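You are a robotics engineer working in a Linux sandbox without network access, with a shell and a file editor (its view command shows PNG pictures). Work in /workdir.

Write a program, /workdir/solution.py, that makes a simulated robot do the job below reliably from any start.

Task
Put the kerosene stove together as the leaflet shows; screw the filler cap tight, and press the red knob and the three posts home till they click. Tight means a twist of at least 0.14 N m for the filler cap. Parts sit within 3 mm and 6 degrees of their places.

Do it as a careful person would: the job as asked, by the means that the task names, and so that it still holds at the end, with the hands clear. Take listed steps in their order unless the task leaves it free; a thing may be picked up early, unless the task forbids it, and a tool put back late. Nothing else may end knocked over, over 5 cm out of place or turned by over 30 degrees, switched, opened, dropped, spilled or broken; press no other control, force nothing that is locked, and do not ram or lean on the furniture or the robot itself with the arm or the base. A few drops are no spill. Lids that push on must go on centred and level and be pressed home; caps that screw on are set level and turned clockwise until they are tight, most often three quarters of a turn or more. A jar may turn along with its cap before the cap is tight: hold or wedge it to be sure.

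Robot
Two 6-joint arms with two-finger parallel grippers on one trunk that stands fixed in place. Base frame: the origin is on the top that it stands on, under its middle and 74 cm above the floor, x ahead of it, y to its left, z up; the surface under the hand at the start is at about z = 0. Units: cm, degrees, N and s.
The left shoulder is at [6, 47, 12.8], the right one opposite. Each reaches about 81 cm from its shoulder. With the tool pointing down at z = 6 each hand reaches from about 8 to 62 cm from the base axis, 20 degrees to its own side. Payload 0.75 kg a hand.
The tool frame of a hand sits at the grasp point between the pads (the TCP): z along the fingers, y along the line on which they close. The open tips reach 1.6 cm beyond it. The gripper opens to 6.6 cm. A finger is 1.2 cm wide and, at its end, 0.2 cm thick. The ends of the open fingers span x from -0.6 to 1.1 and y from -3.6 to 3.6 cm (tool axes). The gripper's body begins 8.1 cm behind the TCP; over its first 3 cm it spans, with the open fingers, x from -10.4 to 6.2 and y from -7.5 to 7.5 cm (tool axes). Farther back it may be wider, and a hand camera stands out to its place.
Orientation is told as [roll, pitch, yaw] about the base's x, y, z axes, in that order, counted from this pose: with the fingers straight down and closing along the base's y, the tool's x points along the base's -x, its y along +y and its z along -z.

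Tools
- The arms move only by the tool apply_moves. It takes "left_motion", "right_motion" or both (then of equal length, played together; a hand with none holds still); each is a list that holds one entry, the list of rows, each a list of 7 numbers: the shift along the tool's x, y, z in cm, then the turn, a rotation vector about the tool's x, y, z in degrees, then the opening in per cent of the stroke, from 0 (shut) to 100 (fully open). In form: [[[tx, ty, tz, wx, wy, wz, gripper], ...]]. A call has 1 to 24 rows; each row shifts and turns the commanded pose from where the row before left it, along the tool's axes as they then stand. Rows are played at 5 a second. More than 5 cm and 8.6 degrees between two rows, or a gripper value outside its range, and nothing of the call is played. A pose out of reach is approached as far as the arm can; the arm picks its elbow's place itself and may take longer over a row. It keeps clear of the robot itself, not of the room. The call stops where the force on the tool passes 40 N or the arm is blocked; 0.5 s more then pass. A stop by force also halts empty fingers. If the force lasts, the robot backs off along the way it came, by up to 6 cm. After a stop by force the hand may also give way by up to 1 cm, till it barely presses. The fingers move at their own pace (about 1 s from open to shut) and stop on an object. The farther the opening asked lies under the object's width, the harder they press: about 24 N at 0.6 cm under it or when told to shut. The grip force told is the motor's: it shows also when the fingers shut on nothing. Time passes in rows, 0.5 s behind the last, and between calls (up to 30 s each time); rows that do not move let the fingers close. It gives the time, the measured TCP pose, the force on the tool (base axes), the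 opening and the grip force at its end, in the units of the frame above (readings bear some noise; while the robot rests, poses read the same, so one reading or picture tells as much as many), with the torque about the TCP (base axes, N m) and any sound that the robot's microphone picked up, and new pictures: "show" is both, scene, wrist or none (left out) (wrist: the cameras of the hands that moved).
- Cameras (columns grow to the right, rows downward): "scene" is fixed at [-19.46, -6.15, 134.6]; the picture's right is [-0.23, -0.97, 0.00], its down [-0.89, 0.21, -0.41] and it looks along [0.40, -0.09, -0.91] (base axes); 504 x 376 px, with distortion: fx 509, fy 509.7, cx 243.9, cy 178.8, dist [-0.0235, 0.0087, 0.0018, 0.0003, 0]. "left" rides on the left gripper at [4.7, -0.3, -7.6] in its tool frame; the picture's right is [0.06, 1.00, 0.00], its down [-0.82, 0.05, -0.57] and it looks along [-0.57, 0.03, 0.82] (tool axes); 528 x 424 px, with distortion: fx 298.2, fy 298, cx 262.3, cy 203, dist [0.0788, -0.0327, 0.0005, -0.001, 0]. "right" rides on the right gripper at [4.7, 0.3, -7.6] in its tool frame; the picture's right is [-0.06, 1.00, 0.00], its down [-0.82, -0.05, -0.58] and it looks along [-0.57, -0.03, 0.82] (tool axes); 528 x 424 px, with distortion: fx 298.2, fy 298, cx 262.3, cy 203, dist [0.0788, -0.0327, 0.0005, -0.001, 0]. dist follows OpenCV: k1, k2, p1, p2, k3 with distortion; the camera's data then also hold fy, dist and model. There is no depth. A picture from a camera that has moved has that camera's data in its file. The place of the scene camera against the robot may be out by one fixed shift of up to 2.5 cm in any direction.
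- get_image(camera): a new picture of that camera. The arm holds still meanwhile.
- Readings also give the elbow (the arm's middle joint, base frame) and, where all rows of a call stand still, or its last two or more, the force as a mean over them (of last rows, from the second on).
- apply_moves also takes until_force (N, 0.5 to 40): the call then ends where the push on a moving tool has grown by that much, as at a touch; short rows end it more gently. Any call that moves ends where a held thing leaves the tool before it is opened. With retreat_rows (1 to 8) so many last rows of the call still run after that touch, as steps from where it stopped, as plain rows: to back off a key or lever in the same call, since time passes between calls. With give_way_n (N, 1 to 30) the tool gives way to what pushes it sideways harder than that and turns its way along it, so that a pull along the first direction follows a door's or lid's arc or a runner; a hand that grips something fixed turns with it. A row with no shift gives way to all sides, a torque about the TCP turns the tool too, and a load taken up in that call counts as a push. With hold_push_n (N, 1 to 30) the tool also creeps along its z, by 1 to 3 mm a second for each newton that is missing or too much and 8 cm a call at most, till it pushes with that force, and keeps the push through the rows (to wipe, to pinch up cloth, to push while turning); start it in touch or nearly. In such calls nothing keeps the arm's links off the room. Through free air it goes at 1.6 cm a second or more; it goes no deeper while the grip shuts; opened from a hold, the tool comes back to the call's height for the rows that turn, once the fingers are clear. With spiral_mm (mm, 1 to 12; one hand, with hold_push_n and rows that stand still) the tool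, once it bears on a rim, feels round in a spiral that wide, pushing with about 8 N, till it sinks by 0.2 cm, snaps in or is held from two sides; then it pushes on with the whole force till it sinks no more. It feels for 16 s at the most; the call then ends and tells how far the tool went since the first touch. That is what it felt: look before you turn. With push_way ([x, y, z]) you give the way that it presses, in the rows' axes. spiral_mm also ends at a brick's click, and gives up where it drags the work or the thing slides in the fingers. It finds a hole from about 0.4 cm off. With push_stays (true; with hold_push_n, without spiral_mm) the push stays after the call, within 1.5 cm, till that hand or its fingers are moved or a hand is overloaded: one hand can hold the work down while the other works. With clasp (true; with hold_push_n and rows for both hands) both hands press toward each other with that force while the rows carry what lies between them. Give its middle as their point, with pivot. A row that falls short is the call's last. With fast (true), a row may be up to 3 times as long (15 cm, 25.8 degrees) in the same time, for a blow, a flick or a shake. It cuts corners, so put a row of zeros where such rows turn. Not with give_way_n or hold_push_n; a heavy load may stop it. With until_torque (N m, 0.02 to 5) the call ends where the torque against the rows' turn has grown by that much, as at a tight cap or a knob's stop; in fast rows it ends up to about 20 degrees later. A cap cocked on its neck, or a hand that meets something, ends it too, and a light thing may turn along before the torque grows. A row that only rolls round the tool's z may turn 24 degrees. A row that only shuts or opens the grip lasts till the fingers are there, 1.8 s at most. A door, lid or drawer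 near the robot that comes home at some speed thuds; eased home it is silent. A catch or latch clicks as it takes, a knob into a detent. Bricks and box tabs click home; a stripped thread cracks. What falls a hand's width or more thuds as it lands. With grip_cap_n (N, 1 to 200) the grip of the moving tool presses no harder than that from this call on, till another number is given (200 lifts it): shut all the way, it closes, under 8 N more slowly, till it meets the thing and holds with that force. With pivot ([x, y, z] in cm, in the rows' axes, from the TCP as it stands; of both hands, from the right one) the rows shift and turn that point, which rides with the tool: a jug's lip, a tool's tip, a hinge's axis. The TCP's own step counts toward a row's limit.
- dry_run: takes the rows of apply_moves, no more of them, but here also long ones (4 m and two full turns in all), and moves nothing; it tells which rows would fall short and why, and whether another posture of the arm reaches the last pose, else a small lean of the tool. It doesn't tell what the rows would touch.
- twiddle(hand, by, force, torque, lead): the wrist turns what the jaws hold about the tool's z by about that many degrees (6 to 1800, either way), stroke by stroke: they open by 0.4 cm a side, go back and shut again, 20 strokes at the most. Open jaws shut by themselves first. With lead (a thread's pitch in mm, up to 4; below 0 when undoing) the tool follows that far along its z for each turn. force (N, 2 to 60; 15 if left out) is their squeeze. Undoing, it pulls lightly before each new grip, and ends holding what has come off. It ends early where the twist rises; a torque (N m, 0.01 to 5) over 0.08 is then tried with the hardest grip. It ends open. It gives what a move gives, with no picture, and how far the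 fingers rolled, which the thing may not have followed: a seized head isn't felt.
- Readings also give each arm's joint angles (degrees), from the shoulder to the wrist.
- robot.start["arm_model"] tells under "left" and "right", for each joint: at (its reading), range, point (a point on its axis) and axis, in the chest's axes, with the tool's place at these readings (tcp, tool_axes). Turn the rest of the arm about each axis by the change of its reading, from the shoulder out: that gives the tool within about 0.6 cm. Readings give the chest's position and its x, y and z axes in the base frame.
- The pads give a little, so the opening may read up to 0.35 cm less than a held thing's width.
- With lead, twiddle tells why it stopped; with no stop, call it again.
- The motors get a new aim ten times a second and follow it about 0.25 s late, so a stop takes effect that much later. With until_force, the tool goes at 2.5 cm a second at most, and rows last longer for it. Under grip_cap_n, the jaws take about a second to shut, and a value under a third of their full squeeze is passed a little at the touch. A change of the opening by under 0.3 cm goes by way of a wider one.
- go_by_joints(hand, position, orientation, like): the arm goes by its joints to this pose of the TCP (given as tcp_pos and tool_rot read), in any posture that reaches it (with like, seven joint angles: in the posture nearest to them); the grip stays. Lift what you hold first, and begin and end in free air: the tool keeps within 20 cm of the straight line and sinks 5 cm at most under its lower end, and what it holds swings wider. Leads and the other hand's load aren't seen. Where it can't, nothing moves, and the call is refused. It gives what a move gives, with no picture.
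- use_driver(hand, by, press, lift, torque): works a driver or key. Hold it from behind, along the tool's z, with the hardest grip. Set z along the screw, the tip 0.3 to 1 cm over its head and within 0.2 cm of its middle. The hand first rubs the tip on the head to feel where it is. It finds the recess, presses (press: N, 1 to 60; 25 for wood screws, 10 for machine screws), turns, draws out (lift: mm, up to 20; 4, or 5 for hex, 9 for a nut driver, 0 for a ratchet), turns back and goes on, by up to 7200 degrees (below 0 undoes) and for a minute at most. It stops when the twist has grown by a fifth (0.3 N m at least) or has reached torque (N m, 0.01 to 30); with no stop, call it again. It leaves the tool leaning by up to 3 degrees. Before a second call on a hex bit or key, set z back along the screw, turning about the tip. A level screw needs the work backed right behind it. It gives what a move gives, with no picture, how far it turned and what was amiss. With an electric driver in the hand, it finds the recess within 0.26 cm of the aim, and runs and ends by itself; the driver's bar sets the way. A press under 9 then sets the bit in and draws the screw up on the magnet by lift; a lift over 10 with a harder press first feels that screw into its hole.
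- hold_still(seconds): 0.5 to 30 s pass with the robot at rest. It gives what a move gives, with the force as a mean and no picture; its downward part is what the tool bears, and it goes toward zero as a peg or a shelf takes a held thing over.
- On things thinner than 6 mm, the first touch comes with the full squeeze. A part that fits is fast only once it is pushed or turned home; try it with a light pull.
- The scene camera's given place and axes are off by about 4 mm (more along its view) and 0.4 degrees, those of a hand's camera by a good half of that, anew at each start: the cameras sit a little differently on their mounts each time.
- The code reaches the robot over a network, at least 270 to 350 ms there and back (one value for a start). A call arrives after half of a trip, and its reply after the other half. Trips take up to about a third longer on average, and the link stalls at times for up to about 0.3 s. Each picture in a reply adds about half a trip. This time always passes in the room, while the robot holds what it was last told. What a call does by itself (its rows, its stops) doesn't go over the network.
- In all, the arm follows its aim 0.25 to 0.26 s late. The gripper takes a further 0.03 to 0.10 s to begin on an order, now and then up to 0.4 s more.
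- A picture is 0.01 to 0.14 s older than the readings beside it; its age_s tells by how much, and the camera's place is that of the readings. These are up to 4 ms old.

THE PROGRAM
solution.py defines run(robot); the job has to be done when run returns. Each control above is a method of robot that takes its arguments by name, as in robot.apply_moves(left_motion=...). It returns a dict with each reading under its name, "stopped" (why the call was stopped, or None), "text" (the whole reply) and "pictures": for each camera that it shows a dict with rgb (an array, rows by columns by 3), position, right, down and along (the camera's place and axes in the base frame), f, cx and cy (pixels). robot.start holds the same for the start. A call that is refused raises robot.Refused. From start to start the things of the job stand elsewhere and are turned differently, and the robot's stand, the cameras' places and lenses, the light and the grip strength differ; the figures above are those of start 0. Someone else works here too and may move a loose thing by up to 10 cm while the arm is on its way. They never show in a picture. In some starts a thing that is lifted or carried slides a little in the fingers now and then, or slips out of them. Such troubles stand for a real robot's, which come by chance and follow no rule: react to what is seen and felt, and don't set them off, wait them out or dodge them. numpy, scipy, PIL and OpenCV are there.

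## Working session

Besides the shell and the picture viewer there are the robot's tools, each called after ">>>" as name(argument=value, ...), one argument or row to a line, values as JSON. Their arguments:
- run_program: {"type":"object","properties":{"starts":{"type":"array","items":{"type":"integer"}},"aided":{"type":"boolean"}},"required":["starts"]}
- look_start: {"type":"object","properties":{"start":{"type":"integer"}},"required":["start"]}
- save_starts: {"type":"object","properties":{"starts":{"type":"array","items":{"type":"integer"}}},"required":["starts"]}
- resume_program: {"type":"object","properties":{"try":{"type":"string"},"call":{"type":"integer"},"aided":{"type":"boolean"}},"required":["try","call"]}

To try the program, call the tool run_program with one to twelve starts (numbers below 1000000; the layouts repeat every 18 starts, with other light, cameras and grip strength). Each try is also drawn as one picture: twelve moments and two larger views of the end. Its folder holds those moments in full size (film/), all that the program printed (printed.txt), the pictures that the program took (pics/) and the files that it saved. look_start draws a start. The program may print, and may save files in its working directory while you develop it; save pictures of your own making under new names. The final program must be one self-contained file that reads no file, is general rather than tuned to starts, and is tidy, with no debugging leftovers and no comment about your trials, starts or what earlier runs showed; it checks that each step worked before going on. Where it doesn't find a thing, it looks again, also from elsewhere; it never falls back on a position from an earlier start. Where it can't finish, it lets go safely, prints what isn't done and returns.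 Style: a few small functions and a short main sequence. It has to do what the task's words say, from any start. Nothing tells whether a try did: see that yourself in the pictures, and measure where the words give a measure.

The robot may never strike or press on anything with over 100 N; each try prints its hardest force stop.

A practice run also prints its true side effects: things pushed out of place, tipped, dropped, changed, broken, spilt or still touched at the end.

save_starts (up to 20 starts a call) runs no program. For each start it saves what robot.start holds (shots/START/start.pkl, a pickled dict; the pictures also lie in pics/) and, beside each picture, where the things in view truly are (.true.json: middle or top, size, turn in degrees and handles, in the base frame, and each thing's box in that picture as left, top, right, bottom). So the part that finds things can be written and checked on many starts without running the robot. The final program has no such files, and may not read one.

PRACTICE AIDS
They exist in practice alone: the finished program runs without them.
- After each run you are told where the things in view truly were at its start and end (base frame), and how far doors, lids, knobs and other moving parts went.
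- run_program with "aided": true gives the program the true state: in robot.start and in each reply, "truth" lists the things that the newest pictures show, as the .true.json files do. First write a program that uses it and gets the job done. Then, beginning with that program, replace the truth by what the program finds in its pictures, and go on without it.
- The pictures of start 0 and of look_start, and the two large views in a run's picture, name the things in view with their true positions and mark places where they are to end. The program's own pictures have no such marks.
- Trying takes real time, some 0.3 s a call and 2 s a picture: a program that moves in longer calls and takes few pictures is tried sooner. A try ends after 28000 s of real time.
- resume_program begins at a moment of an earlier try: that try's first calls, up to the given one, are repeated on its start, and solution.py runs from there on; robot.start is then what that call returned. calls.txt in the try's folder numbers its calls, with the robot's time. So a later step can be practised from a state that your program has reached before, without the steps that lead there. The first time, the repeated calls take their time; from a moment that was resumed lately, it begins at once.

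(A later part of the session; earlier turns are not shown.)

View /workdir/v/a.png

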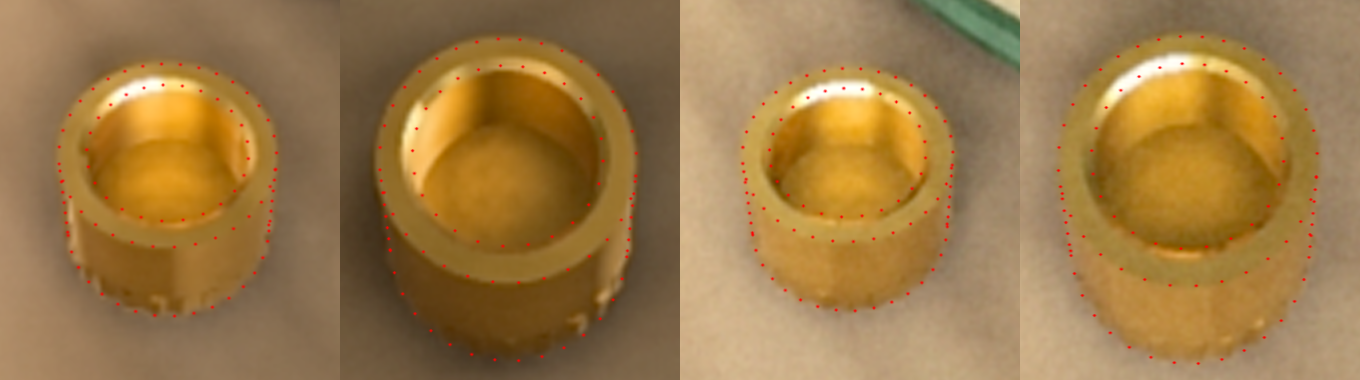

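```bash
cd /workdir && cat src/b_shapes.py && wc -l src/*.py && cat dev/x10.py
```

```text
# ---------------------------------------------------------------- shapes

@dataclass
class Shape:
    """The edges of a thing, and the surfaces that can hide them, in its own upright frame."""
    rings: list = field(default_factory=list)   # x, y, z, radius
    walls: list = field(default_factory=list)   # x, y, bottom, radius, height
    discs: list = field(default_factory=list)   # x, y, z, inner radius, outer radius
    lines: list = field(default_factory=list)   # two end points

    def __add__(self, other):
        return Shape(*(a + b for a, b in zip(vars(self).values(), vars(other).values())))

    def at(self, T):
        def moved(items):
            return [(*apply(T, item[:3]), *item[3:]) for item in items]
        return Shape(moved(self.rings), moved(self.walls), moved(self.discs), [apply(T, ends) for ends in self.lines])

    def edges(self, eye, pitch):
        """Points on the edges and outlines, with the direction of each."""
        points, ways, lines = [], [], list(self.lines)
        for x, y, z, r in self.rings:
            a = np.linspace(0, 2 * np.pi, int(np.clip(2 * np.pi * r / pitch, 14, 110)), endpoint=False)
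            points.append(np.c_[x + r * np.cos(a), y + r * np.sin(a), z + 0 * a])
            ways.append(np.c_[-np.sin(a), np.cos(a), 0 * a])
        for x, y, z, r, height in self.walls:
            toward = np.arctan2(eye[1] - y, eye[0] - x)
            aside = np.arccos(r / max(np.hypot(eye[0] - x, eye[1] - y), r))
            for a in (toward - aside, toward + aside):
                lines.append([(x + r * np.cos(a), y + r * np.sin(a), top) for top in (z, z + height)])
        for a, b in np.array(lines, float):
            n = int(np.clip(norm(b - a) / pitch, 2, 40))
            points.append(a + np.outer((np.arange(n) + 0.5) / n, b - a))
            ways.append(np.tile((b - a) / norm(b - a), (n, 1)))
        return np.vstack(points), np.vstack(ways)

    def hides(self, points, eye):
        ray = eye - points
        length, flat = norm(ray, axis=1), (ray[:, :2] ** 2).sum(1) + 1e-9
        hidden = np.zeros(len(points), bool)
        for x, y, z, r, height in self.walls:
            offset = points[:, :2] - (x, y)
            along = (offset * ray[:, :2]).sum(1)
            square = along ** 2 - flat * ((offset ** 2).sum(1) - (r - 0.02) ** 2)
            for side in (-1, 1):
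                t = (side * np.sqrt(np.maximum(square, 0)) - along) / flat
                level = points[:, 2] + t * ray[:, 2] - z
                hidden |= (square > 0) & (t * length > 0.08) & (t < 1) & (level > -0.01) & (level < height)
        for x, y, z, inner, outer in self.discs:
            t = (z - points[:, 2]) / (ray[:, 2] + 1e-9)
            r = norm(points[:, :2] + t[:, None] * ray[:, :2] - (x, y), axis=1)
            hidden |= (t * length > 0.05) & (t < 1) & (r > inner) & (r < outer)
        return hidden

    def size(self):
        """The radius and the height of an upright cylinder round it."""
        return max(np.hypot(x, y) + r for x, y, _, r in self.rings), max(ring[2] for ring in self.rings)

    def end_for_end(self):
        return pose(z=self.size()[1], rx=180)

    def on_side(self, angle):
        radius, top = self.size()
        return pose(z=radius, rz=angle) @ pose(x=-top / 2, ry=90)

    def footing(self, T):
        """The frame on the ground under the shape, in the shape's frame, where it stands, lies or is upside down."""
        return inv(self.on_side(0)) if lies(T) else np.eye(4) if stands(T) else self.end_for_end()

    def surface(self):
        """Points over the outside, to keep clear of."""
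        points = [np.linspace(a, b, 8) for a, b in self.lines]
        for x, y, z, r, height in self.walls:
            angles = np.linspace(0, 360, int(4 + 4 * r), endpoint=False)
            for level in np.arange(z + height, z - 0.01, -2.0):
                points.append(np.c_[np.transpose(polar(r, angles)) + (x, y), level + 0 * angles])
        return np.vstack(points)


def rod(r, bottom, top):
    return Shape([(0, 0, bottom, r), (0, 0, top, r)], [(0, 0, bottom, r, top - bottom)],
                 [(0, 0, z, 0, r - 0.03) for z in (bottom, top)])


def pipe(r, bore, bottom, top):
    return Shape([(0, 0, bottom, r), (0, 0, top, r), (0, 0, top, bore)], [(0, 0, bottom, r, top - bottom)],
                 [(0, 0, top, bore + 0.03, r - 0.03)])


def sleeve(r, bore, top):
    return pipe(r, bore, 0, top) + Shape([(0, 0, 0, bore)], [(0, 0, 0, bore, top)])


def socket(r, top):
    return pipe(r, 0.63, 5, top - 0.01) + Shape(discs=[(0, 0, top - 0.2, 0, r)])


def copies(shape, places):
    return sum((shape.at(place) for place in places), Shape())


def around(radius, angles, z=0.0):
    return [pose(*polar(radius, angle), z, rz=angle) for angle in angles]


WICK_ANGLES, POST_ANGLES, NECK_ANGLE, SPINDLE_ANGLE = range(30, 360, 60), (60, 180, 300), 120, 240
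TANK = (Shape([(0, 0, 4.95, 9.62), (0, 0, 0.5, 9.85)], [(0, 0, 0, 9.62, 4.95)], [(0, 0, 4.9, 0, 9.6)])
        + rod(1.41, 5, 8.53)
        + copies(socket(0.95, 6.8), around(3.4, WICK_ANGLES))
        + copies(socket(0.98, 6.2), around(8.1, POST_ANGLES))
        + copies(rod(1.24, 5, 5.15) + rod(0.99, 5.15, 6.25), around(7.9, [NECK_ANGLE]))
        + copies(rod(0.8, 5, 5.38) + rod(0.28, 5.38, 6.36), around(7.9, [SPINDLE_ANGLE])))
KNOB = rod(1.29, 0.03, 1.97) + Shape([(0, 0, 0.03, 0.35)])
CAP = rod(1.385, 0.05, 1.8) + Shape([(0, 0, 0.05, 1.03)])
TUBE = rod(0.59, 0, 4.3) + rod(0.5, 4.3, 4.87) + Shape([(0, 0, 5.08, 0.3)])
POST = rod(0.6, 0.1, 12.2) + rod(0.375, 12.2, 13.15) + Shape([(0, 0, 13.35, 0.17)])
PLATE = (pipe(6.45, 6.15, 0, 0.7) + rod(1.89, 0.25, 2.0)
         + Shape([(0, 0, 0.6, 4.7), (0, 0, 0.6, 5.0)], discs=[(0, 0, 0.25, 0, 6.45)])
         + copies(Shape([(0, 0, 0.25, 0.73)]), around(3.4, WICK_ANGLES)))
SPREADER = Shape([(0, 0, 0.88, 2.8), (0, 0, 1.0, 2.68), (0, 0, 1.0, 0.79), (0, 0, 2.4, 0.66)],
                 [(0, 0, 1.0, 0.79, 1.2), (0, 0, 0.6, 2.78, 0.25)], [(0, 0, 1.0, 0, 2.65), (0, 0, 2.4, 0, 0.63)])
FIN = Shape(lines=[[(4.2, y, 2.35), (9.3, y, 2.35)] for y in (-0.19, 0.19)])
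RING = (sleeve(9.5, 6.52, 0.3) + copies(FIN, around(0, (0, 120, 240)))
        + copies(Shape([(0, 0, 0.3, 0.46)]), around(8.1, POST_ANGLES)))
TUBE_HOLES = [pose(x, y, 0.5) for x, y in ((-4.5, -7.5), (-4.5, -2.5), (0, -2.5), (-4.5, 2.5), (0, 2.5), (-4.5, 7.5))]
POST_HOLES = [pose(5, y, 0.5) for y in (-6, 0, 6)]
CORNERS = [(-6.5, -9.5, 2.15), (7, -9.5, 2.15), (7, 9.5, 2.15), (-6.5, 9.5, 2.15)]
RACK = (Shape(lines=[[CORNERS[i - 1], CORNERS[i]] for i in range(4)])
        + copies(Shape([(0, 0, 1.65, 0.71)], discs=[(0, 0, 1.64, 0, 3)]), TUBE_HOLES + POST_HOLES))
ARM_BASE = rod(10.3, 0, 0.8) + rod(7, 0, 8) + rod(5.5, 8, 16)


def finger_edges(width):
    corners = [(1.4, 2.61, -2.25), (0.89, 0, 1.58), (-0.16, 0, 1.58), (-1.95, 0.5, -3.25)]
    return Shape(lines=[[(x, side * (y + width / 2), z) for x, y, z in corners[i:i + 2]]
                        for side in (-1, 1) for i in range(3)])


def finger_gap(points, width):
    """About how far points in the tool frame are from the fingers."""
    x, y, back = points[..., 0], abs(points[..., 1]) - width / 2, 1.58 - points[..., 2]
    near = np.interp(back, (0, 3.8, 5.6, 6.5), (0.9, 1.4, 2.2, 2.95))
    return np.max([-back, back - 10, x - near, np.maximum(-0.16 - 0.37 * back, -3) - x,
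                   0.1 * back - y, 0.83 * (y - np.minimum(0.1 + 0.68 * back, 4.2))], axis=0)


def body_gap(points, width):
    """About how far points in the tool frame are from the gripper's body and camera."""
    boxes = (((1.35, 0, -12), (4.85, max(5.5, 4.2 + width / 2), 3.9)), ((-7, 0, -11), (3.4, 3.5, 2.9)),
             ((4.7, 0, -9), (1.7, 2.2, 1.8)))
    return np.min([(abs(points - middle) - half).max(-1) for middle, half in boxes], axis=0)


   81 src/a_geometry.py
  153 src/b_shapes.py
  169 src/c_pictures.py
  173 src/d_arm.py
   91 src/e_parts.py
  125 src/f_plan.py
  233 src/g_find.py
  201 src/h_handle.py
  300 src/i_fit.py
   60 src/z_notes.py
 1586 total

# deliberate drops in the real program: the first carry of chosen parts ends with the fingers opening in mid-air
_bring_over = bring_over; _DROPS = {}
def bring_over(job, arm):
    part = arm.load; k = job.parts.index(part)
    if k in _DROPS:
        row, spin = _DROPS.pop(k)
        seat = turns(job, arm, part, job.tank.pose @ part.seat, inv(arm.held), part.width + 0.7)[0][1]
        path = routes(job, arm, arm.solve(raised(seat, headroom(job, part)) @ inv(arm.held)))[0][:row + 1]
        arm.play(path)
        if spin:
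            with suppress(Trouble): travel(job, arm, arm.solve(arm.tool() @ PAD @ pose(ry=spin) @ inv(PAD), arm.q))
        note('DROP', part.name, row, arm.load_pose()[:3, 3], tilt(arm.load_pose()))
        arm.load, part.lost = None, part.slim(); arm.grip(part.width + 1.5)
        raise Trouble('dropped on purpose')
    _bring_over(job, arm)

def note_truth(arm, part, look=False):
    note('truth', [(t['name'], *t['centre'], t['tilt'], t['yaw']) for t in arm.reply.get('truth') or [] if part.name.strip() in t['name']])

def run(robot):
    job = Job(robot); park(job, job.left); survey(job)
    rng = np.random.default_rng(int(abs(robot.start['right_force'][1]) * 100))
    for k in PLAN:
        part = job.parts[k]; _DROPS[k] = (int(rng.integers(2, 6)), 40) if k < 2 or k == 11 else (int(rng.integers(1, 7)), 0)
        note_checkpoint(job, part.name)
        try:
            if k == 1: part.name = 'cap '
            assemble(job, part); note('DONE', part.name, part.failures)
        except Trouble as trouble:
            note('GAVE UP', part.name, trouble); draw_back(job.right); put_down(job, job.right)
PLAN = (0, 1, 2, 5, 13)
ATTEMPTS = 6
```

```bash
cd /workdir && sed -i 's/(0, 0, 0.05, 1.03)/(0, 0, 0.05, 1.13)/' src/b_shapes.py && cat src/a_geometry.py src/c_pictures.py src/d_arm.py src/e_parts.py
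```

```text
"""Puts the kerosene stove together as its leaflet shows.

Parts are found and measured by fitting their edges in the pictures. The arm first calibrates itself on the tank.
Lengths are in cm and angles in degrees; a pose is a 4 x 4 matrix in the base frame.
"""
from contextlib import suppress
from copy import copy
from dataclasses import dataclass, field
from functools import cached_property, reduce
from itertools import accumulate, product

import cv2
import numpy as np
from numpy.linalg import inv, norm
from scipy.optimize import least_squares
from scipy.spatial.transform import Rotation


class Trouble(Exception):
    """A step did not work."""


class OutOfReach(Trouble):
    """The arm cannot take a pose."""


# ---------------------------------------------------------------- poses

DOWN = np.diag([-1.0, 1.0, -1.0, 1.0])


def pose(x=0.0, y=0.0, z=0.0, rx=0.0, ry=0.0, rz=0.0):
    """A shift and a rotation vector as a matrix."""
    T = np.eye(4)
    T[:3, :3], T[:3, 3] = cv2.Rodrigues(np.radians([rx, ry, rz], dtype=float))[0], (x, y, z)
    return T


def between(A, B):
    """The shift and the rotation vector that lead from A to B, in A's axes."""
    D = inv(A) @ B
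    return np.r_[D[:3, 3], Rotation.from_matrix(D[:3, :3]).as_rotvec(degrees=True)]


def apply(T, points):
    return np.asarray(points) @ T[:3, :3].T + T[:3, 3]


def raised(T, height):
    return pose(z=height) @ T


def heading(T):
    return np.degrees(np.arctan2(T[1, 0], T[0, 0]))


def tilt(T):
    return np.degrees(np.arccos(np.clip(T[2, 2], -1, 1)))


def stands(T):
    return tilt(T) < 45


def lies(T):
    return 45 <= tilt(T) < 135


def upright(T, z=None):
    return pose(T[0, 3], T[1, 3], T[2, 3] if z is None else z, rz=heading(T))


def polar(radius, angle):
    return radius * np.cos(np.radians(angle)), radius * np.sin(np.radians(angle))


def grid(radius, pitch):
    line = np.arange(-round(radius / pitch), round(radius / pitch) + 1) * pitch
    return np.array([(x, y, 0) for x in line for y in line])


# ---------------------------------------------------------------- pictures

AT_REST = (0.5, 0.5, 0.06, 0.15, 0.15, 3.0)     # how far the pose of a thing on the table may differ from a guess


class View:
    """A picture, with the camera's pose and with the pixels that the fingers leave free."""

    def __init__(self, picture):
        self.rgb = picture["rgb"]
        self.focal, self.centre = np.array([picture["f"], picture["fy"]]), np.array([picture["cx"], picture["cy"]])
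        self.distortion = np.array(picture["dist"], float)
        self.pose = pose(*picture["position"])
        self.pose[:3, :3] = Rotation.from_matrix(np.transpose([picture[k] for k in ("right", "down", "along")])).as_matrix()
        soft = cv2.GaussianBlur(np.log(self.rgb.astype(np.float32) + 25), (0, 0), 0.9)
        self.slopes = [cv2.Sobel(soft, -1, dx, 1 - dx, scale=1 / 8) for dx in (1, 0)]
        self.free = np.ones(self.rgb.shape[:2], bool)

    def rays(self, pixels):
        lens = np.array([[self.focal[0], 0, self.centre[0]], [0, self.focal[1], self.centre[1]], [0, 0, 1]])
        flat = cv2.undistortPoints(np.reshape(pixels, (-1, 1, 2)).astype(float), lens, self.distortion)[:, 0]
        return np.c_[flat, np.ones(len(flat))] @ self.pose[:3, :3].T

    def mask(self, hides):
        """Leaves out the pixels whose rays, from the camera on, a function calls hidden."""
        height, breadth = self.free.shape
        hidden = hides(self.pose[:3, 3], self.rays(np.mgrid[1.5:breadth:4, 1.5:height:4].T))
        hidden = cv2.dilate(hidden.reshape(height // 4, -1).astype(np.uint8), np.ones((3, 3), np.uint8))
        self.free &= cv2.resize(hidden, (breadth, height), interpolation=cv2.INTER_NEAREST) == 0

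    def mask_fingers(self, tool, width):
        def hides(eye, rays):
            eye, rays = apply(inv(tool), eye), rays @ tool[:3, :3]
            return np.any([finger_gap(eye + rays * (z - eye[2]) / rays[:, 2:], width) < 0.05 for z in np.arange(1.57, -6.8, -0.3)], 0)
        self.mask(hides)

    def mask_shape(self, shape, T):
        self.mask(lambda eye, rays: shape.hides(apply(inv(T), eye + 40 * rays), apply(inv(T), eye)))

    def unmasked(self):
        view = copy(self)
        view.free = np.ones_like(self.free)
        return view

    def pixels(self, points):
        local = apply(inv(self.pose), points)
        x, y = (np.clip(local[..., i] / np.maximum(local[..., 2], 0.5), -1.3, 1.3) for i in (0, 1))
        k1, k2, p1, p2, k3 = self.distortion
        r2 = x * x + y * y
        k = 1 + r2 * (k1 + r2 * (k2 + r2 * k3))
        bent = [x * k + 2 * p1 * x * y + p2 * (r2 + 2 * x * x), y * k + p1 * (r2 + 2 * y * y) + 2 * p2 * x * y]
        return np.stack(bent, -1) * self.focal + self.centre

    def lookup(self, pixels):
        """Row and column of each pixel, and whether the picture shows it."""
        height, breadth = self.free.shape
        u, v = (np.clip(np.rint(pixels[..., i]).astype(int), 2, n - 3) for i, n in enumerate((breadth, height)))
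        return v, u, (u > 2) & (v > 2) & (u < breadth - 3) & (v < height - 3) & self.free[v, u]

    def outline(self, shape, T, others=(), pitch=0.25):
        """The edge points of a shape that nothing hides, and the normal of each in the picture."""
        points, ways = shape.edges(apply(inv(T), self.pose[:3, 3]), pitch)
        points, ways = apply(T, points), ways @ T[:3, :3].T
        for cover, place in ((shape, T), *others):
            shown = ~cover.hides(apply(inv(place), points), apply(inv(place), self.pose[:3, 3]))
            points, ways = points[shown], ways[shown]
        along = self.pixels(points + 0.01 * ways) - self.pixels(points)
        return points, along[:, ::-1] * (1, -1) / (norm(along, axis=1, keepdims=True) + 1e-9)

    def nearest_edges(self, pixels, normals, reach):
        """How far along each normal the nearest clear edge lies, and how clear it is."""
        steps = np.arange(-np.ceil(2.5 * reach) - 1, np.ceil(2.5 * reach) + 1.1, 0.5)
        spots = (pixels[:, None] + steps[:, None] * normals[:, None]).astype(np.float32)
        slopes = [cv2.remap(slope, spots, None, cv2.INTER_LINEAR) for slope in self.slopes]
        strength = edge_strength(*slopes, normals[:, :1, None], normals[:, 1:, None])
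        before, here, after = strength[:, :-2], strength[:, 1:-1], strength[:, 2:]
        clear = (here > before) * (here >= after) * here / (here + 0.04)
        best = np.arange(len(pixels)), np.argmax(clear * np.exp(-0.5 * (steps[1:-1] / reach) ** 2), axis=1)
        fine = 0.25 * (before - after)[best] / np.minimum((before - 2 * here + after)[best], -1e-9)
        return steps[best[1] + 1] + np.clip(fine, -0.25, 0.25), clear[best]

    @cached_property
    def edge_maps(self):
        """For twelve directions: how much stronger the edges near each pixel are along it than across it."""
        maps = [edge_strength(*self.slopes, *np.float32(polar(1, a))) for a in range(0, 180, 15)]
        wide = np.array([cv2.GaussianBlur(cv2.dilate(m / (m + 0.04), np.ones((5, 5))), (0, 0), 1.2) for m in maps])
        return wide - np.roll(wide, 6, axis=0)

    @cached_property
    def tints(self):
        """How far the hue of each pixel stands out from its surroundings, from 0 to 1."""
        ratio = cv2.GaussianBlur(np.log(self.rgb + 10.0), (0, 0), 1) - np.log(cv2.medianBlur(self.rgb, 31) + 10.0)
        return ratio.var(-1) / (ratio.var(-1) + 0.002)

    def votes(self, shape, T, shifts, others=(), pitch=0.5):
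        """For each shift of a shape: the edge strength under its outline, and the share of it that is in sight."""
        points, normals = self.outline(shape, T, others, pitch)
        direction = np.rint(np.arctan2(normals[:, 1], normals[:, 0]) * 12 / np.pi).astype(int) % 12
        v, u, shown = self.lookup(self.pixels(points + shifts[:, None]))
        return np.array([(self.edge_maps[direction, v, u] * shown).sum(1), shown.sum(1)]) / (len(points) + 1)

    def share(self, points):
        return self.lookup(self.pixels(points))[2].mean()


def edge_strength(dx, dy, nx, ny):
    return np.sqrt(np.maximum(((dx * nx + dy * ny) ** 2 - 2 * (dx * ny - dy * nx) ** 2).sum(-1), 0))


@dataclass
class Fit:
    pose: np.ndarray
    score: float            # the share of the visible outline that lies on clear edges
    points: int
    weight: np.ndarray      # the inverse covariance of the pose


def score_of(found):
    return found.score


def fit(views, shape, guess, spread, others=(), start=None, pivot=np.eye(4), reaches=(4, 3, 2, 1.5, 1, 1)):
    """Slides a shape onto the edges in the views. Spread says how far it may shift and turn in the pivot's frame."""
    T, prior = guess if start is None else start, np.diag(1 / np.square(spread))
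    for reach in reaches:
        slopes, offsets, clear = np.zeros((0, 6)), np.zeros(0), np.zeros(0)
        frame = T @ pivot
        for view in views:
            points, normals = view.outline(shape, T, others)
            shown = view.lookup(view.pixels(points))[2]
            if shown.any():
                points, normals, pixels = points[shown], normals[shown], view.pixels(points[shown])
                nudged = [view.pixels(apply(frame @ pose(*e) @ inv(frame), points)) for e in 0.01 * np.eye(6)]
                slopes = np.r_[slopes, 100 * ((nudged - pixels) * normals).sum(-1).T]
                offsets, clear = np.c_[np.array([offsets, clear]), view.nearest_edges(pixels, normals, reach)]
        step = np.zeros(6)
        for _ in range(3):
            trust = clear / (1 + ((offsets - slopes @ step) / (0.6 * reach)) ** 2) ** 2 / 4
            weight = slopes.T @ (slopes * trust[:, None])
            step = np.linalg.solve(weight + prior, slopes.T @ (trust * offsets) - prior @ between(guess @ pivot, frame))
        T = frame @ pose(*step) @ inv(pivot)
    return Fit(T, (clear * np.exp(-0.5 * offsets ** 2)).sum() / (len(clear) + 3), len(clear), weight)


def refit(views, shape, guess, spread, others=(), **options):
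    """The best fit from starts all round a guess: a single one may settle on the wrong side of a rim."""
    return max((fit(views, shape, guess, spread, others, pose(*shift) @ guess, **options) for shift in grid(0.3, 0.3)), key=score_of)


def support(views, shape, T, shifts, others=(), pitch=0.5):
    """How well the views bear out each shift of a shape. What only one of them shows counts for less."""
    strength, share = sum((view.votes(shape, T, shifts, others, pitch) for view in views), np.zeros((2, len(shifts))))
    return strength / (share + min(0.25 * len(views), 1) + 1e-9)


def likeliest(views, shape, poses, shifts, others, pitch):
    """Each pose with its best shift, those first that the views bear out best."""
    scores = np.array([support(views, shape, T, shifts, others, pitch) for T in poses])
    return [pose(*shifts[np.argmax(scores[i])]) @ poses[i] for i in np.argsort(-scores.max(1))]


def search(views, shape, guess, radius, turns=(0,), others=(), spread=AT_REST):
    """The best fit of a shape among level shifts and turns of a guess."""
    shifts = grid(radius, max(0.012 * min(norm(view.pose[:3, 3] - guess[:3, 3]) for view in views), radius / 25))
    up = shape.footing(guess)
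    starts = likeliest(views, shape, [guess @ up @ pose(rz=angle) @ inv(up) for angle in turns], shifts, others, 0.5 + radius / 10)
    return max((fit(views, shape, start, spread, others, pivot=up) for start in starts[:3]), key=score_of)


# ---------------------------------------------------------------- arms

JOINTS = [0, 1, 3, 4, 5, 6]
FRICTION = np.array([0.27, 0.45, 0.52, 0.18, 0.2, 0.25])   # how far each joint trails its command
YIELD = 0.115                                              # how far a joint gives to 1 N at a lever of 1 cm a degree
STROKE = 6.59


class Arm:
    """One arm: its joints, where its tool and camera truly are, and moves that allow for sag and friction."""

    def __init__(self, robot, side):
        self.robot, self.side = robot, side
        model, chest = robot.start["arm_model"][side], np.array(robot.start["chest position"])
        self.zero, self.limits, points, axes = (np.array(model[k], float)[JOINTS] for k in ("at", "range", "point", "axis"))
        self.points, self.axes = points + chest, axes / norm(axes, axis=1, keepdims=True)
        self.twists = np.array([np.r_[np.c_[np.cross(np.eye(3), a), np.cross(p, a)], np.zeros((1, 4))]
                                for p, a in zip(self.points, self.axes)])
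        self.home = pose(*(model["tcp"] + chest))
        self.home[:3, :3] = Rotation.from_matrix(np.transpose(model["tool_axes"])).as_matrix()
        self.errors = np.zeros(12)      # of the joints' zeros, then of the hand's mount
        self.base = np.eye(4)           # brings what this arm sees into line with the other
        self.sag = np.array([0, 0.7, 0.55, 0, 0.05, 0])
        self.opening, self.heard = STROKE, ""
        self.load, self.held = None, None   # the part in the fingers, and its pose in the tool frame
        self.read(robot.start)
        view = View(robot.start["pictures"][side])
        self.camera_mount, self.tool_mount = inv(self.reading) @ view.pose, np.eye(4)
        self.find_fingers(view)
        self.command, self.adrift, self.calibrated = self.reading, True, False

    def links(self, q):
        angles = np.radians(q - self.zero)[:, None, None]
        turns = np.eye(4) + np.sin(angles) * self.twists + (1 - np.cos(angles)) * self.twists @ self.twists
        return list(accumulate(turns, np.matmul))

    def forward(self, q):
        return self.links(q)[-1] @ self.home

    def slopes(self, q):
        """How the tool shifts and turns with each joint."""
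        links = self.links(q)
        axes = np.array([link[:3, :3] @ axis for link, axis in zip(links, self.axes)])
        levers = (links[-1] @ self.home)[:3, 3] - [apply(link, point) for link, point in zip(links, self.points)]
        return np.c_[np.radians(np.cross(axes, levers)), axes].T

    def inverse(self, T, q):
        for _ in range(25):
            now, slopes = self.forward(q), self.slopes(q)
            miss = np.r_[T[:3, 3] - now[:3, 3], now[:3, :3] @ between(now, T)[3:]]
            if abs(miss).max() < 1e-3:
                return q
            step = np.linalg.solve(slopes.T @ slopes + 1e-5 * np.eye(6), slopes.T @ miss)
            q = q + step * min(1, 40 / abs(step).max())
        raise OutOfReach("a pose is out of reach")

    def hand(self, q, errors=None):
        errors = self.errors if errors is None else errors
        return self.base @ self.forward(q + errors[:6]) @ pose(*errors[6:])

    def tool(self, q=None):
        return self.hand(self.q if q is None else q) @ self.tool_mount

    def solve(self, tool, near=None):
        """The joint readings at which the fingers truly are at this pose."""
        T = inv(self.base) @ tool @ inv(pose(*self.errors[6:]) @ self.tool_mount)
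        if near is None:
            x, y, _ = apply(T, (0, 0, -20)) - self.points[1]
            q = self.inverse(T, np.array([self.axes[0, 2] * np.degrees(np.arctan2(y, x)), 10, 80, 0, 80, 0]))
            q[5] = (q[5] + 180) % 360 - 180
        else:
            q = self.inverse(T, near + self.errors[:6])
        q = q - self.errors[:6]
        if (q < self.limits[:, 0] + 2).any() or (q > self.limits[:, 1] - 2).any():
            raise OutOfReach("a pose is beyond a joint's range")
        return q

    def read(self, reply):
        self.reply, self.width = reply, reply[self.side + "_width"]
        self.reading = pose(*reply[self.side + "_tcp_pos"]) @ DOWN
        self.reading[:3, :3] = Rotation.from_euler("xyz", reply[self.side + "_tool_rot"], degrees=True).as_matrix() @ DOWN[:3, :3]
        self.q = self.inverse(self.reading, np.array(reply[self.side + "_joint angles"], float)[JOINTS])

    def find_fingers(self, view):
        """Measures where the fingers are against the camera."""
        guess = view.pose @ inv(self.camera_mount)
        self.tool_mount = inv(guess) @ refit([view], finger_edges(self.width), guess, [0.3] * 6, reaches=(6, 4, 3, 2, 1, 1)).pose

    def look(self):
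        self.play([], show="wrist")
        view = View(self.reply["pictures"][self.side])
        view.q, view.pose = self.q, self.hand(self.q) @ self.camera_mount
        view.mask_fingers(self.tool(), self.width)
        return view

    def settle(self):
        """Sets the command anew, in free air, after the robot has changed it by itself."""
        self.command, self.adrift = self.forward(self.q - self.sag), False
        angles = Rotation.from_matrix((self.command @ DOWN)[:3, :3]).as_euler("xyz", degrees=True)
        self.read(self.robot.go_by_joints(hand=self.side, position=self.command[:3, 3].tolist(), orientation=angles.tolist()))

    def allows(self, path):
        """Whether the robot can follow a path without meeting itself."""
        poses = [self.command] + [self.forward(q - self.sag) for q in path[::-(len(path) // 24 + 1)][::-1]]
        rows = [[*between(a, b).tolist(), 100] for a, b in zip(poses, poses[1:])]
        return "short" not in self.robot.dry_run(**{self.side + "_motion": [rows]})["text"]

    def send(self, rows, **options):
        """Plays rows at the present opening. Returns whether they ran to their end."""
        for first in range(0, len(rows), 24):
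            batch = np.round(rows[first:first + 24], 5).tolist()
            motion = {self.side + "_motion": [[[*row, 100 * self.opening / STROKE] for row in batch]]}
            self.read(self.robot.apply_moves(**motion, **options))
            self.heard += str(self.reply.get("heard", ""))
            whole = not self.reply["stopped"] and "short by" not in self.reply["text"]
            self.command = reduce(np.matmul, [pose(*row) for row in batch], self.command) if whole else self.reading
            self.adrift |= not whole
            if self.load and not self.holds(self.load):
                part, self.load = self.load, None
                part.lost = part.slim()
                raise Trouble(f"the {part.name} has left the fingers")
            if not whole:
                return False
        return True

    def play(self, path, opening=None, rest=1, push=0.0, **options):
        """Leads the joints through a list of angles, a row for each, bearing down with so many newtons."""
        self.opening = self.opening if opening is None else min(opening, STROKE)
        command, rows = self.command, []
        for before, q in zip([self.q, *path], path):
            lead = FRICTION * np.clip((q - before) * len(path) / 0.12, -1, 1) - push * YIELD * self.slopes(q)[2]
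            aim = self.forward(q - self.sag + lead)
            for left in range(int(max(norm(between(command, aim).reshape(2, 3), axis=1) / (4.9, 8.5))), -1, -1):
                rows.append(between(command, aim) / (left + 1))
                command = command @ pose(*rows[-1])
        if not self.send(rows + [np.zeros(6)] * rest, **options):
            raise Trouble("the arm was stopped")
        note_play(self, rows, path)

    def straight(self, goal, pace=2.0, q=None):
        """The joint angles along the straight way to a pose, so many cm apart."""
        path = [self.q if q is None else q]
        start = self.tool(path[0])
        way = between(start, goal)
        rows = int(max(norm(way[:3]) / pace, norm(way[3:]) / 6)) + 1
        for row in range(1, rows + 1):
            path.append(self.solve(start @ pose(*way * row / rows), path[-1]))
        return path[1:]

    def line(self, goal, pace=2.0, **options):
        self.play(self.straight(goal, pace), **options)

    def press(self, force):
        """Shifts the command till the motors bear straight down with so many newtons."""
        excess = np.subtract(self.reply[self.side + "_force"], (0, 0, force))
        aim = self.forward(self.inverse(self.command, self.q) + YIELD * excess @ self.slopes(self.q)[:3])
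        self.send([between(self.command, aim), *np.zeros((2, 6))])
        note("press", force, self.reply[self.side + "_force"], self.tool()[:3, 3])

    def grip(self, opening):
        """Shuts the fingers as the arm stands, or takes the strain off the arm and opens them."""
        self.play([self.q] if opening else [], opening, rest=5)

    def holds(self, part):
        return max(part.width - 0.5, 0.07) < self.width < part.width + 0.5

    def load_pose(self):
        return self.tool() @ self.held

    def learn_sag(self, goal):
        self.sag = self.sag + 0.35 * np.clip(self.q - goal, -1.5, 1.5)


# ---------------------------------------------------------------- parts

@dataclass(eq=False)
class Part:
    name: str
    shape: Shape
    seat: np.ndarray = None     # its place, in the tank's frame
    depth: float = 0.0          # from the first touch down to the seat
    width: float = 0.0          # between the fingers
    level: float = 0.0          # of the pads' middle, above the part's foot
    offset: float = 0.0         # of the grip from the part's axis
    phase: float = 0.0          # the turn from the part's y axis to the line on which the fingers close
    symmetry: int = 0           # the least turn that leaves it the same; 0 where it is round
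    clicks: bool = False
    bearer: "Part" = None       # what it lies on, where it lies loosely
    hole: np.ndarray = None     # its place in the rack
    pose: np.ndarray = None     # where it was last seen, or would come down if it slipped
    lost: bool = True           # whether it has to be looked for
    placed: bool = False        # whether it stands on the stove
    shift: tuple = (0, 0)       # of a loose part from the tank's axis
    turned: float = 0.0         # how far it has been screwed on
    failures: int = 0

    def rest(self):
        """Where it stands on the stove, in the tank's frame."""
        return pose(*self.shift) @ self.seat

    def slim(self):
        """Whether the fingers span the whole of it. Such a part can come to lie on its side."""
        return self.shape.size()[0] < self.width / 2 + 0.1


def all_parts(tank):
    """The parts in the leaflet's order."""
    plate = Part("plate", PLATE, pose(z=8.6), 1.5, 4.1, 1.5, phase=30, symmetry=60, bearer=tank)
    narrow = Part("narrow sleeve", sleeve(2.39, 2.12, 7.2), pose(z=8.88), 1.75, 4.8, 6.8, bearer=plate)
    return [Part("knob", KNOB, *around(7.9, [SPINDLE_ANGLE], 5.35), 1.05, 2.6, 1.25, clicks=True),
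            Part("cap", CAP, *around(7.9, [NECK_ANGLE], 5.8), 0.45, 2.8, 1.25),
            *(Part("tube", TUBE, seat, 1.8, 1.2, 3.7, hole=hole)
              for seat, hole in zip(around(3.4, WICK_ANGLES, 5.0), TUBE_HOLES)),
            plate,
            Part("shield", sleeve(6.06, 5.85, 6), pose(z=8.88), 0.45, 0.2, 5.3, offset=5.93, bearer=plate),
            Part("wide sleeve", sleeve(4.61, 4.31, 7.2), pose(z=8.88), 0.35, 0.3, 6.5, offset=4.46, bearer=plate),
            narrow,
            Part("spreader", SPREADER, pose(z=15.45), 0.65, 1.6, 2.05, bearer=narrow),
            *(Part("post", POST, seat, 1.2, 1.2, 11.1, clicks=True, hole=hole)
              for seat, hole in zip(around(8.1, (60, 300, 180), 5.0), POST_HOLES)),
            Part("ring", RING, pose(z=17.15), 1.15, 5.2, 1.5, offset=6.75, phase=-90, symmetry=120)]


class Job:
    """What is known of the table, and the arms that work on it."""

    def __init__(self, robot):
        self.right, self.left = Arm(robot, "right"), Arm(robot, "left")
        self.tank, self.rack = Part("tank", TANK, symmetry=360), Part("rack", RACK)
        self.parts = all_parts(self.tank)
        self.fence, self.far, self.side = np.zeros((0, 3)), 0, 0

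    def stove(self, *without):
        return sum((part.shape.at(part.rest()) for part in self.parts if part.placed and part not in without), TANK)

    def waiting(self, without=None):
        """The parts that are neither on the stove nor in a hand."""
        return [part for part in self.parts if not part.placed and part not in (without, self.right.load, self.left.load)]

    def full_rack(self, without=None):
        return sum((part.shape.at(part.hole) for part in self.waiting(without) if part.hole is not None), RACK)

    def shapes(self, without=None):
        """The shape of each thing that stands on the table by itself."""
        loose = {part: part.shape for part in self.waiting(without) if part.hole is None}
        return {self.tank: self.stove(without), self.rack: self.full_rack(without), **loose}

    def things(self, without=None):
        """Shape and pose of all whose place is known."""
        return [(shape, thing.pose) for thing, shape in self.shapes(without).items() if not thing.lost]

    def obstacles(self, without=None):
        body = copies(ARM_BASE, [pose(*arm.points[0, :2]) for arm in (self.right, self.left)]) + rod(5, 0, 40)
        seen = [apply(thing.pose, shape.surface()) for thing, shape in self.shapes(without).items() if thing.pose is not None]
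        return np.vstack([self.fence, body.surface(), *seen])

    def fence_in(self):
        """Keeps the hands over the ground that the parts take up: walls and the leaflet stand beyond it."""
        points = np.vstack([apply(T, shape.surface()) for shape, T in self.things()])
        self.far, self.side = max(self.far, points[:, 0].max() + 3), min(self.side, points[:, 1].min() - 2)
        self.fence = np.array([(self.far + 0.2 * z, y, z) for y in range(-75, 40, 4) for z in range(2, 28, 4)]
                              + [(x, self.side, z) for x in range(0, 65, 4) for z in range(2, 45, 4)])
```

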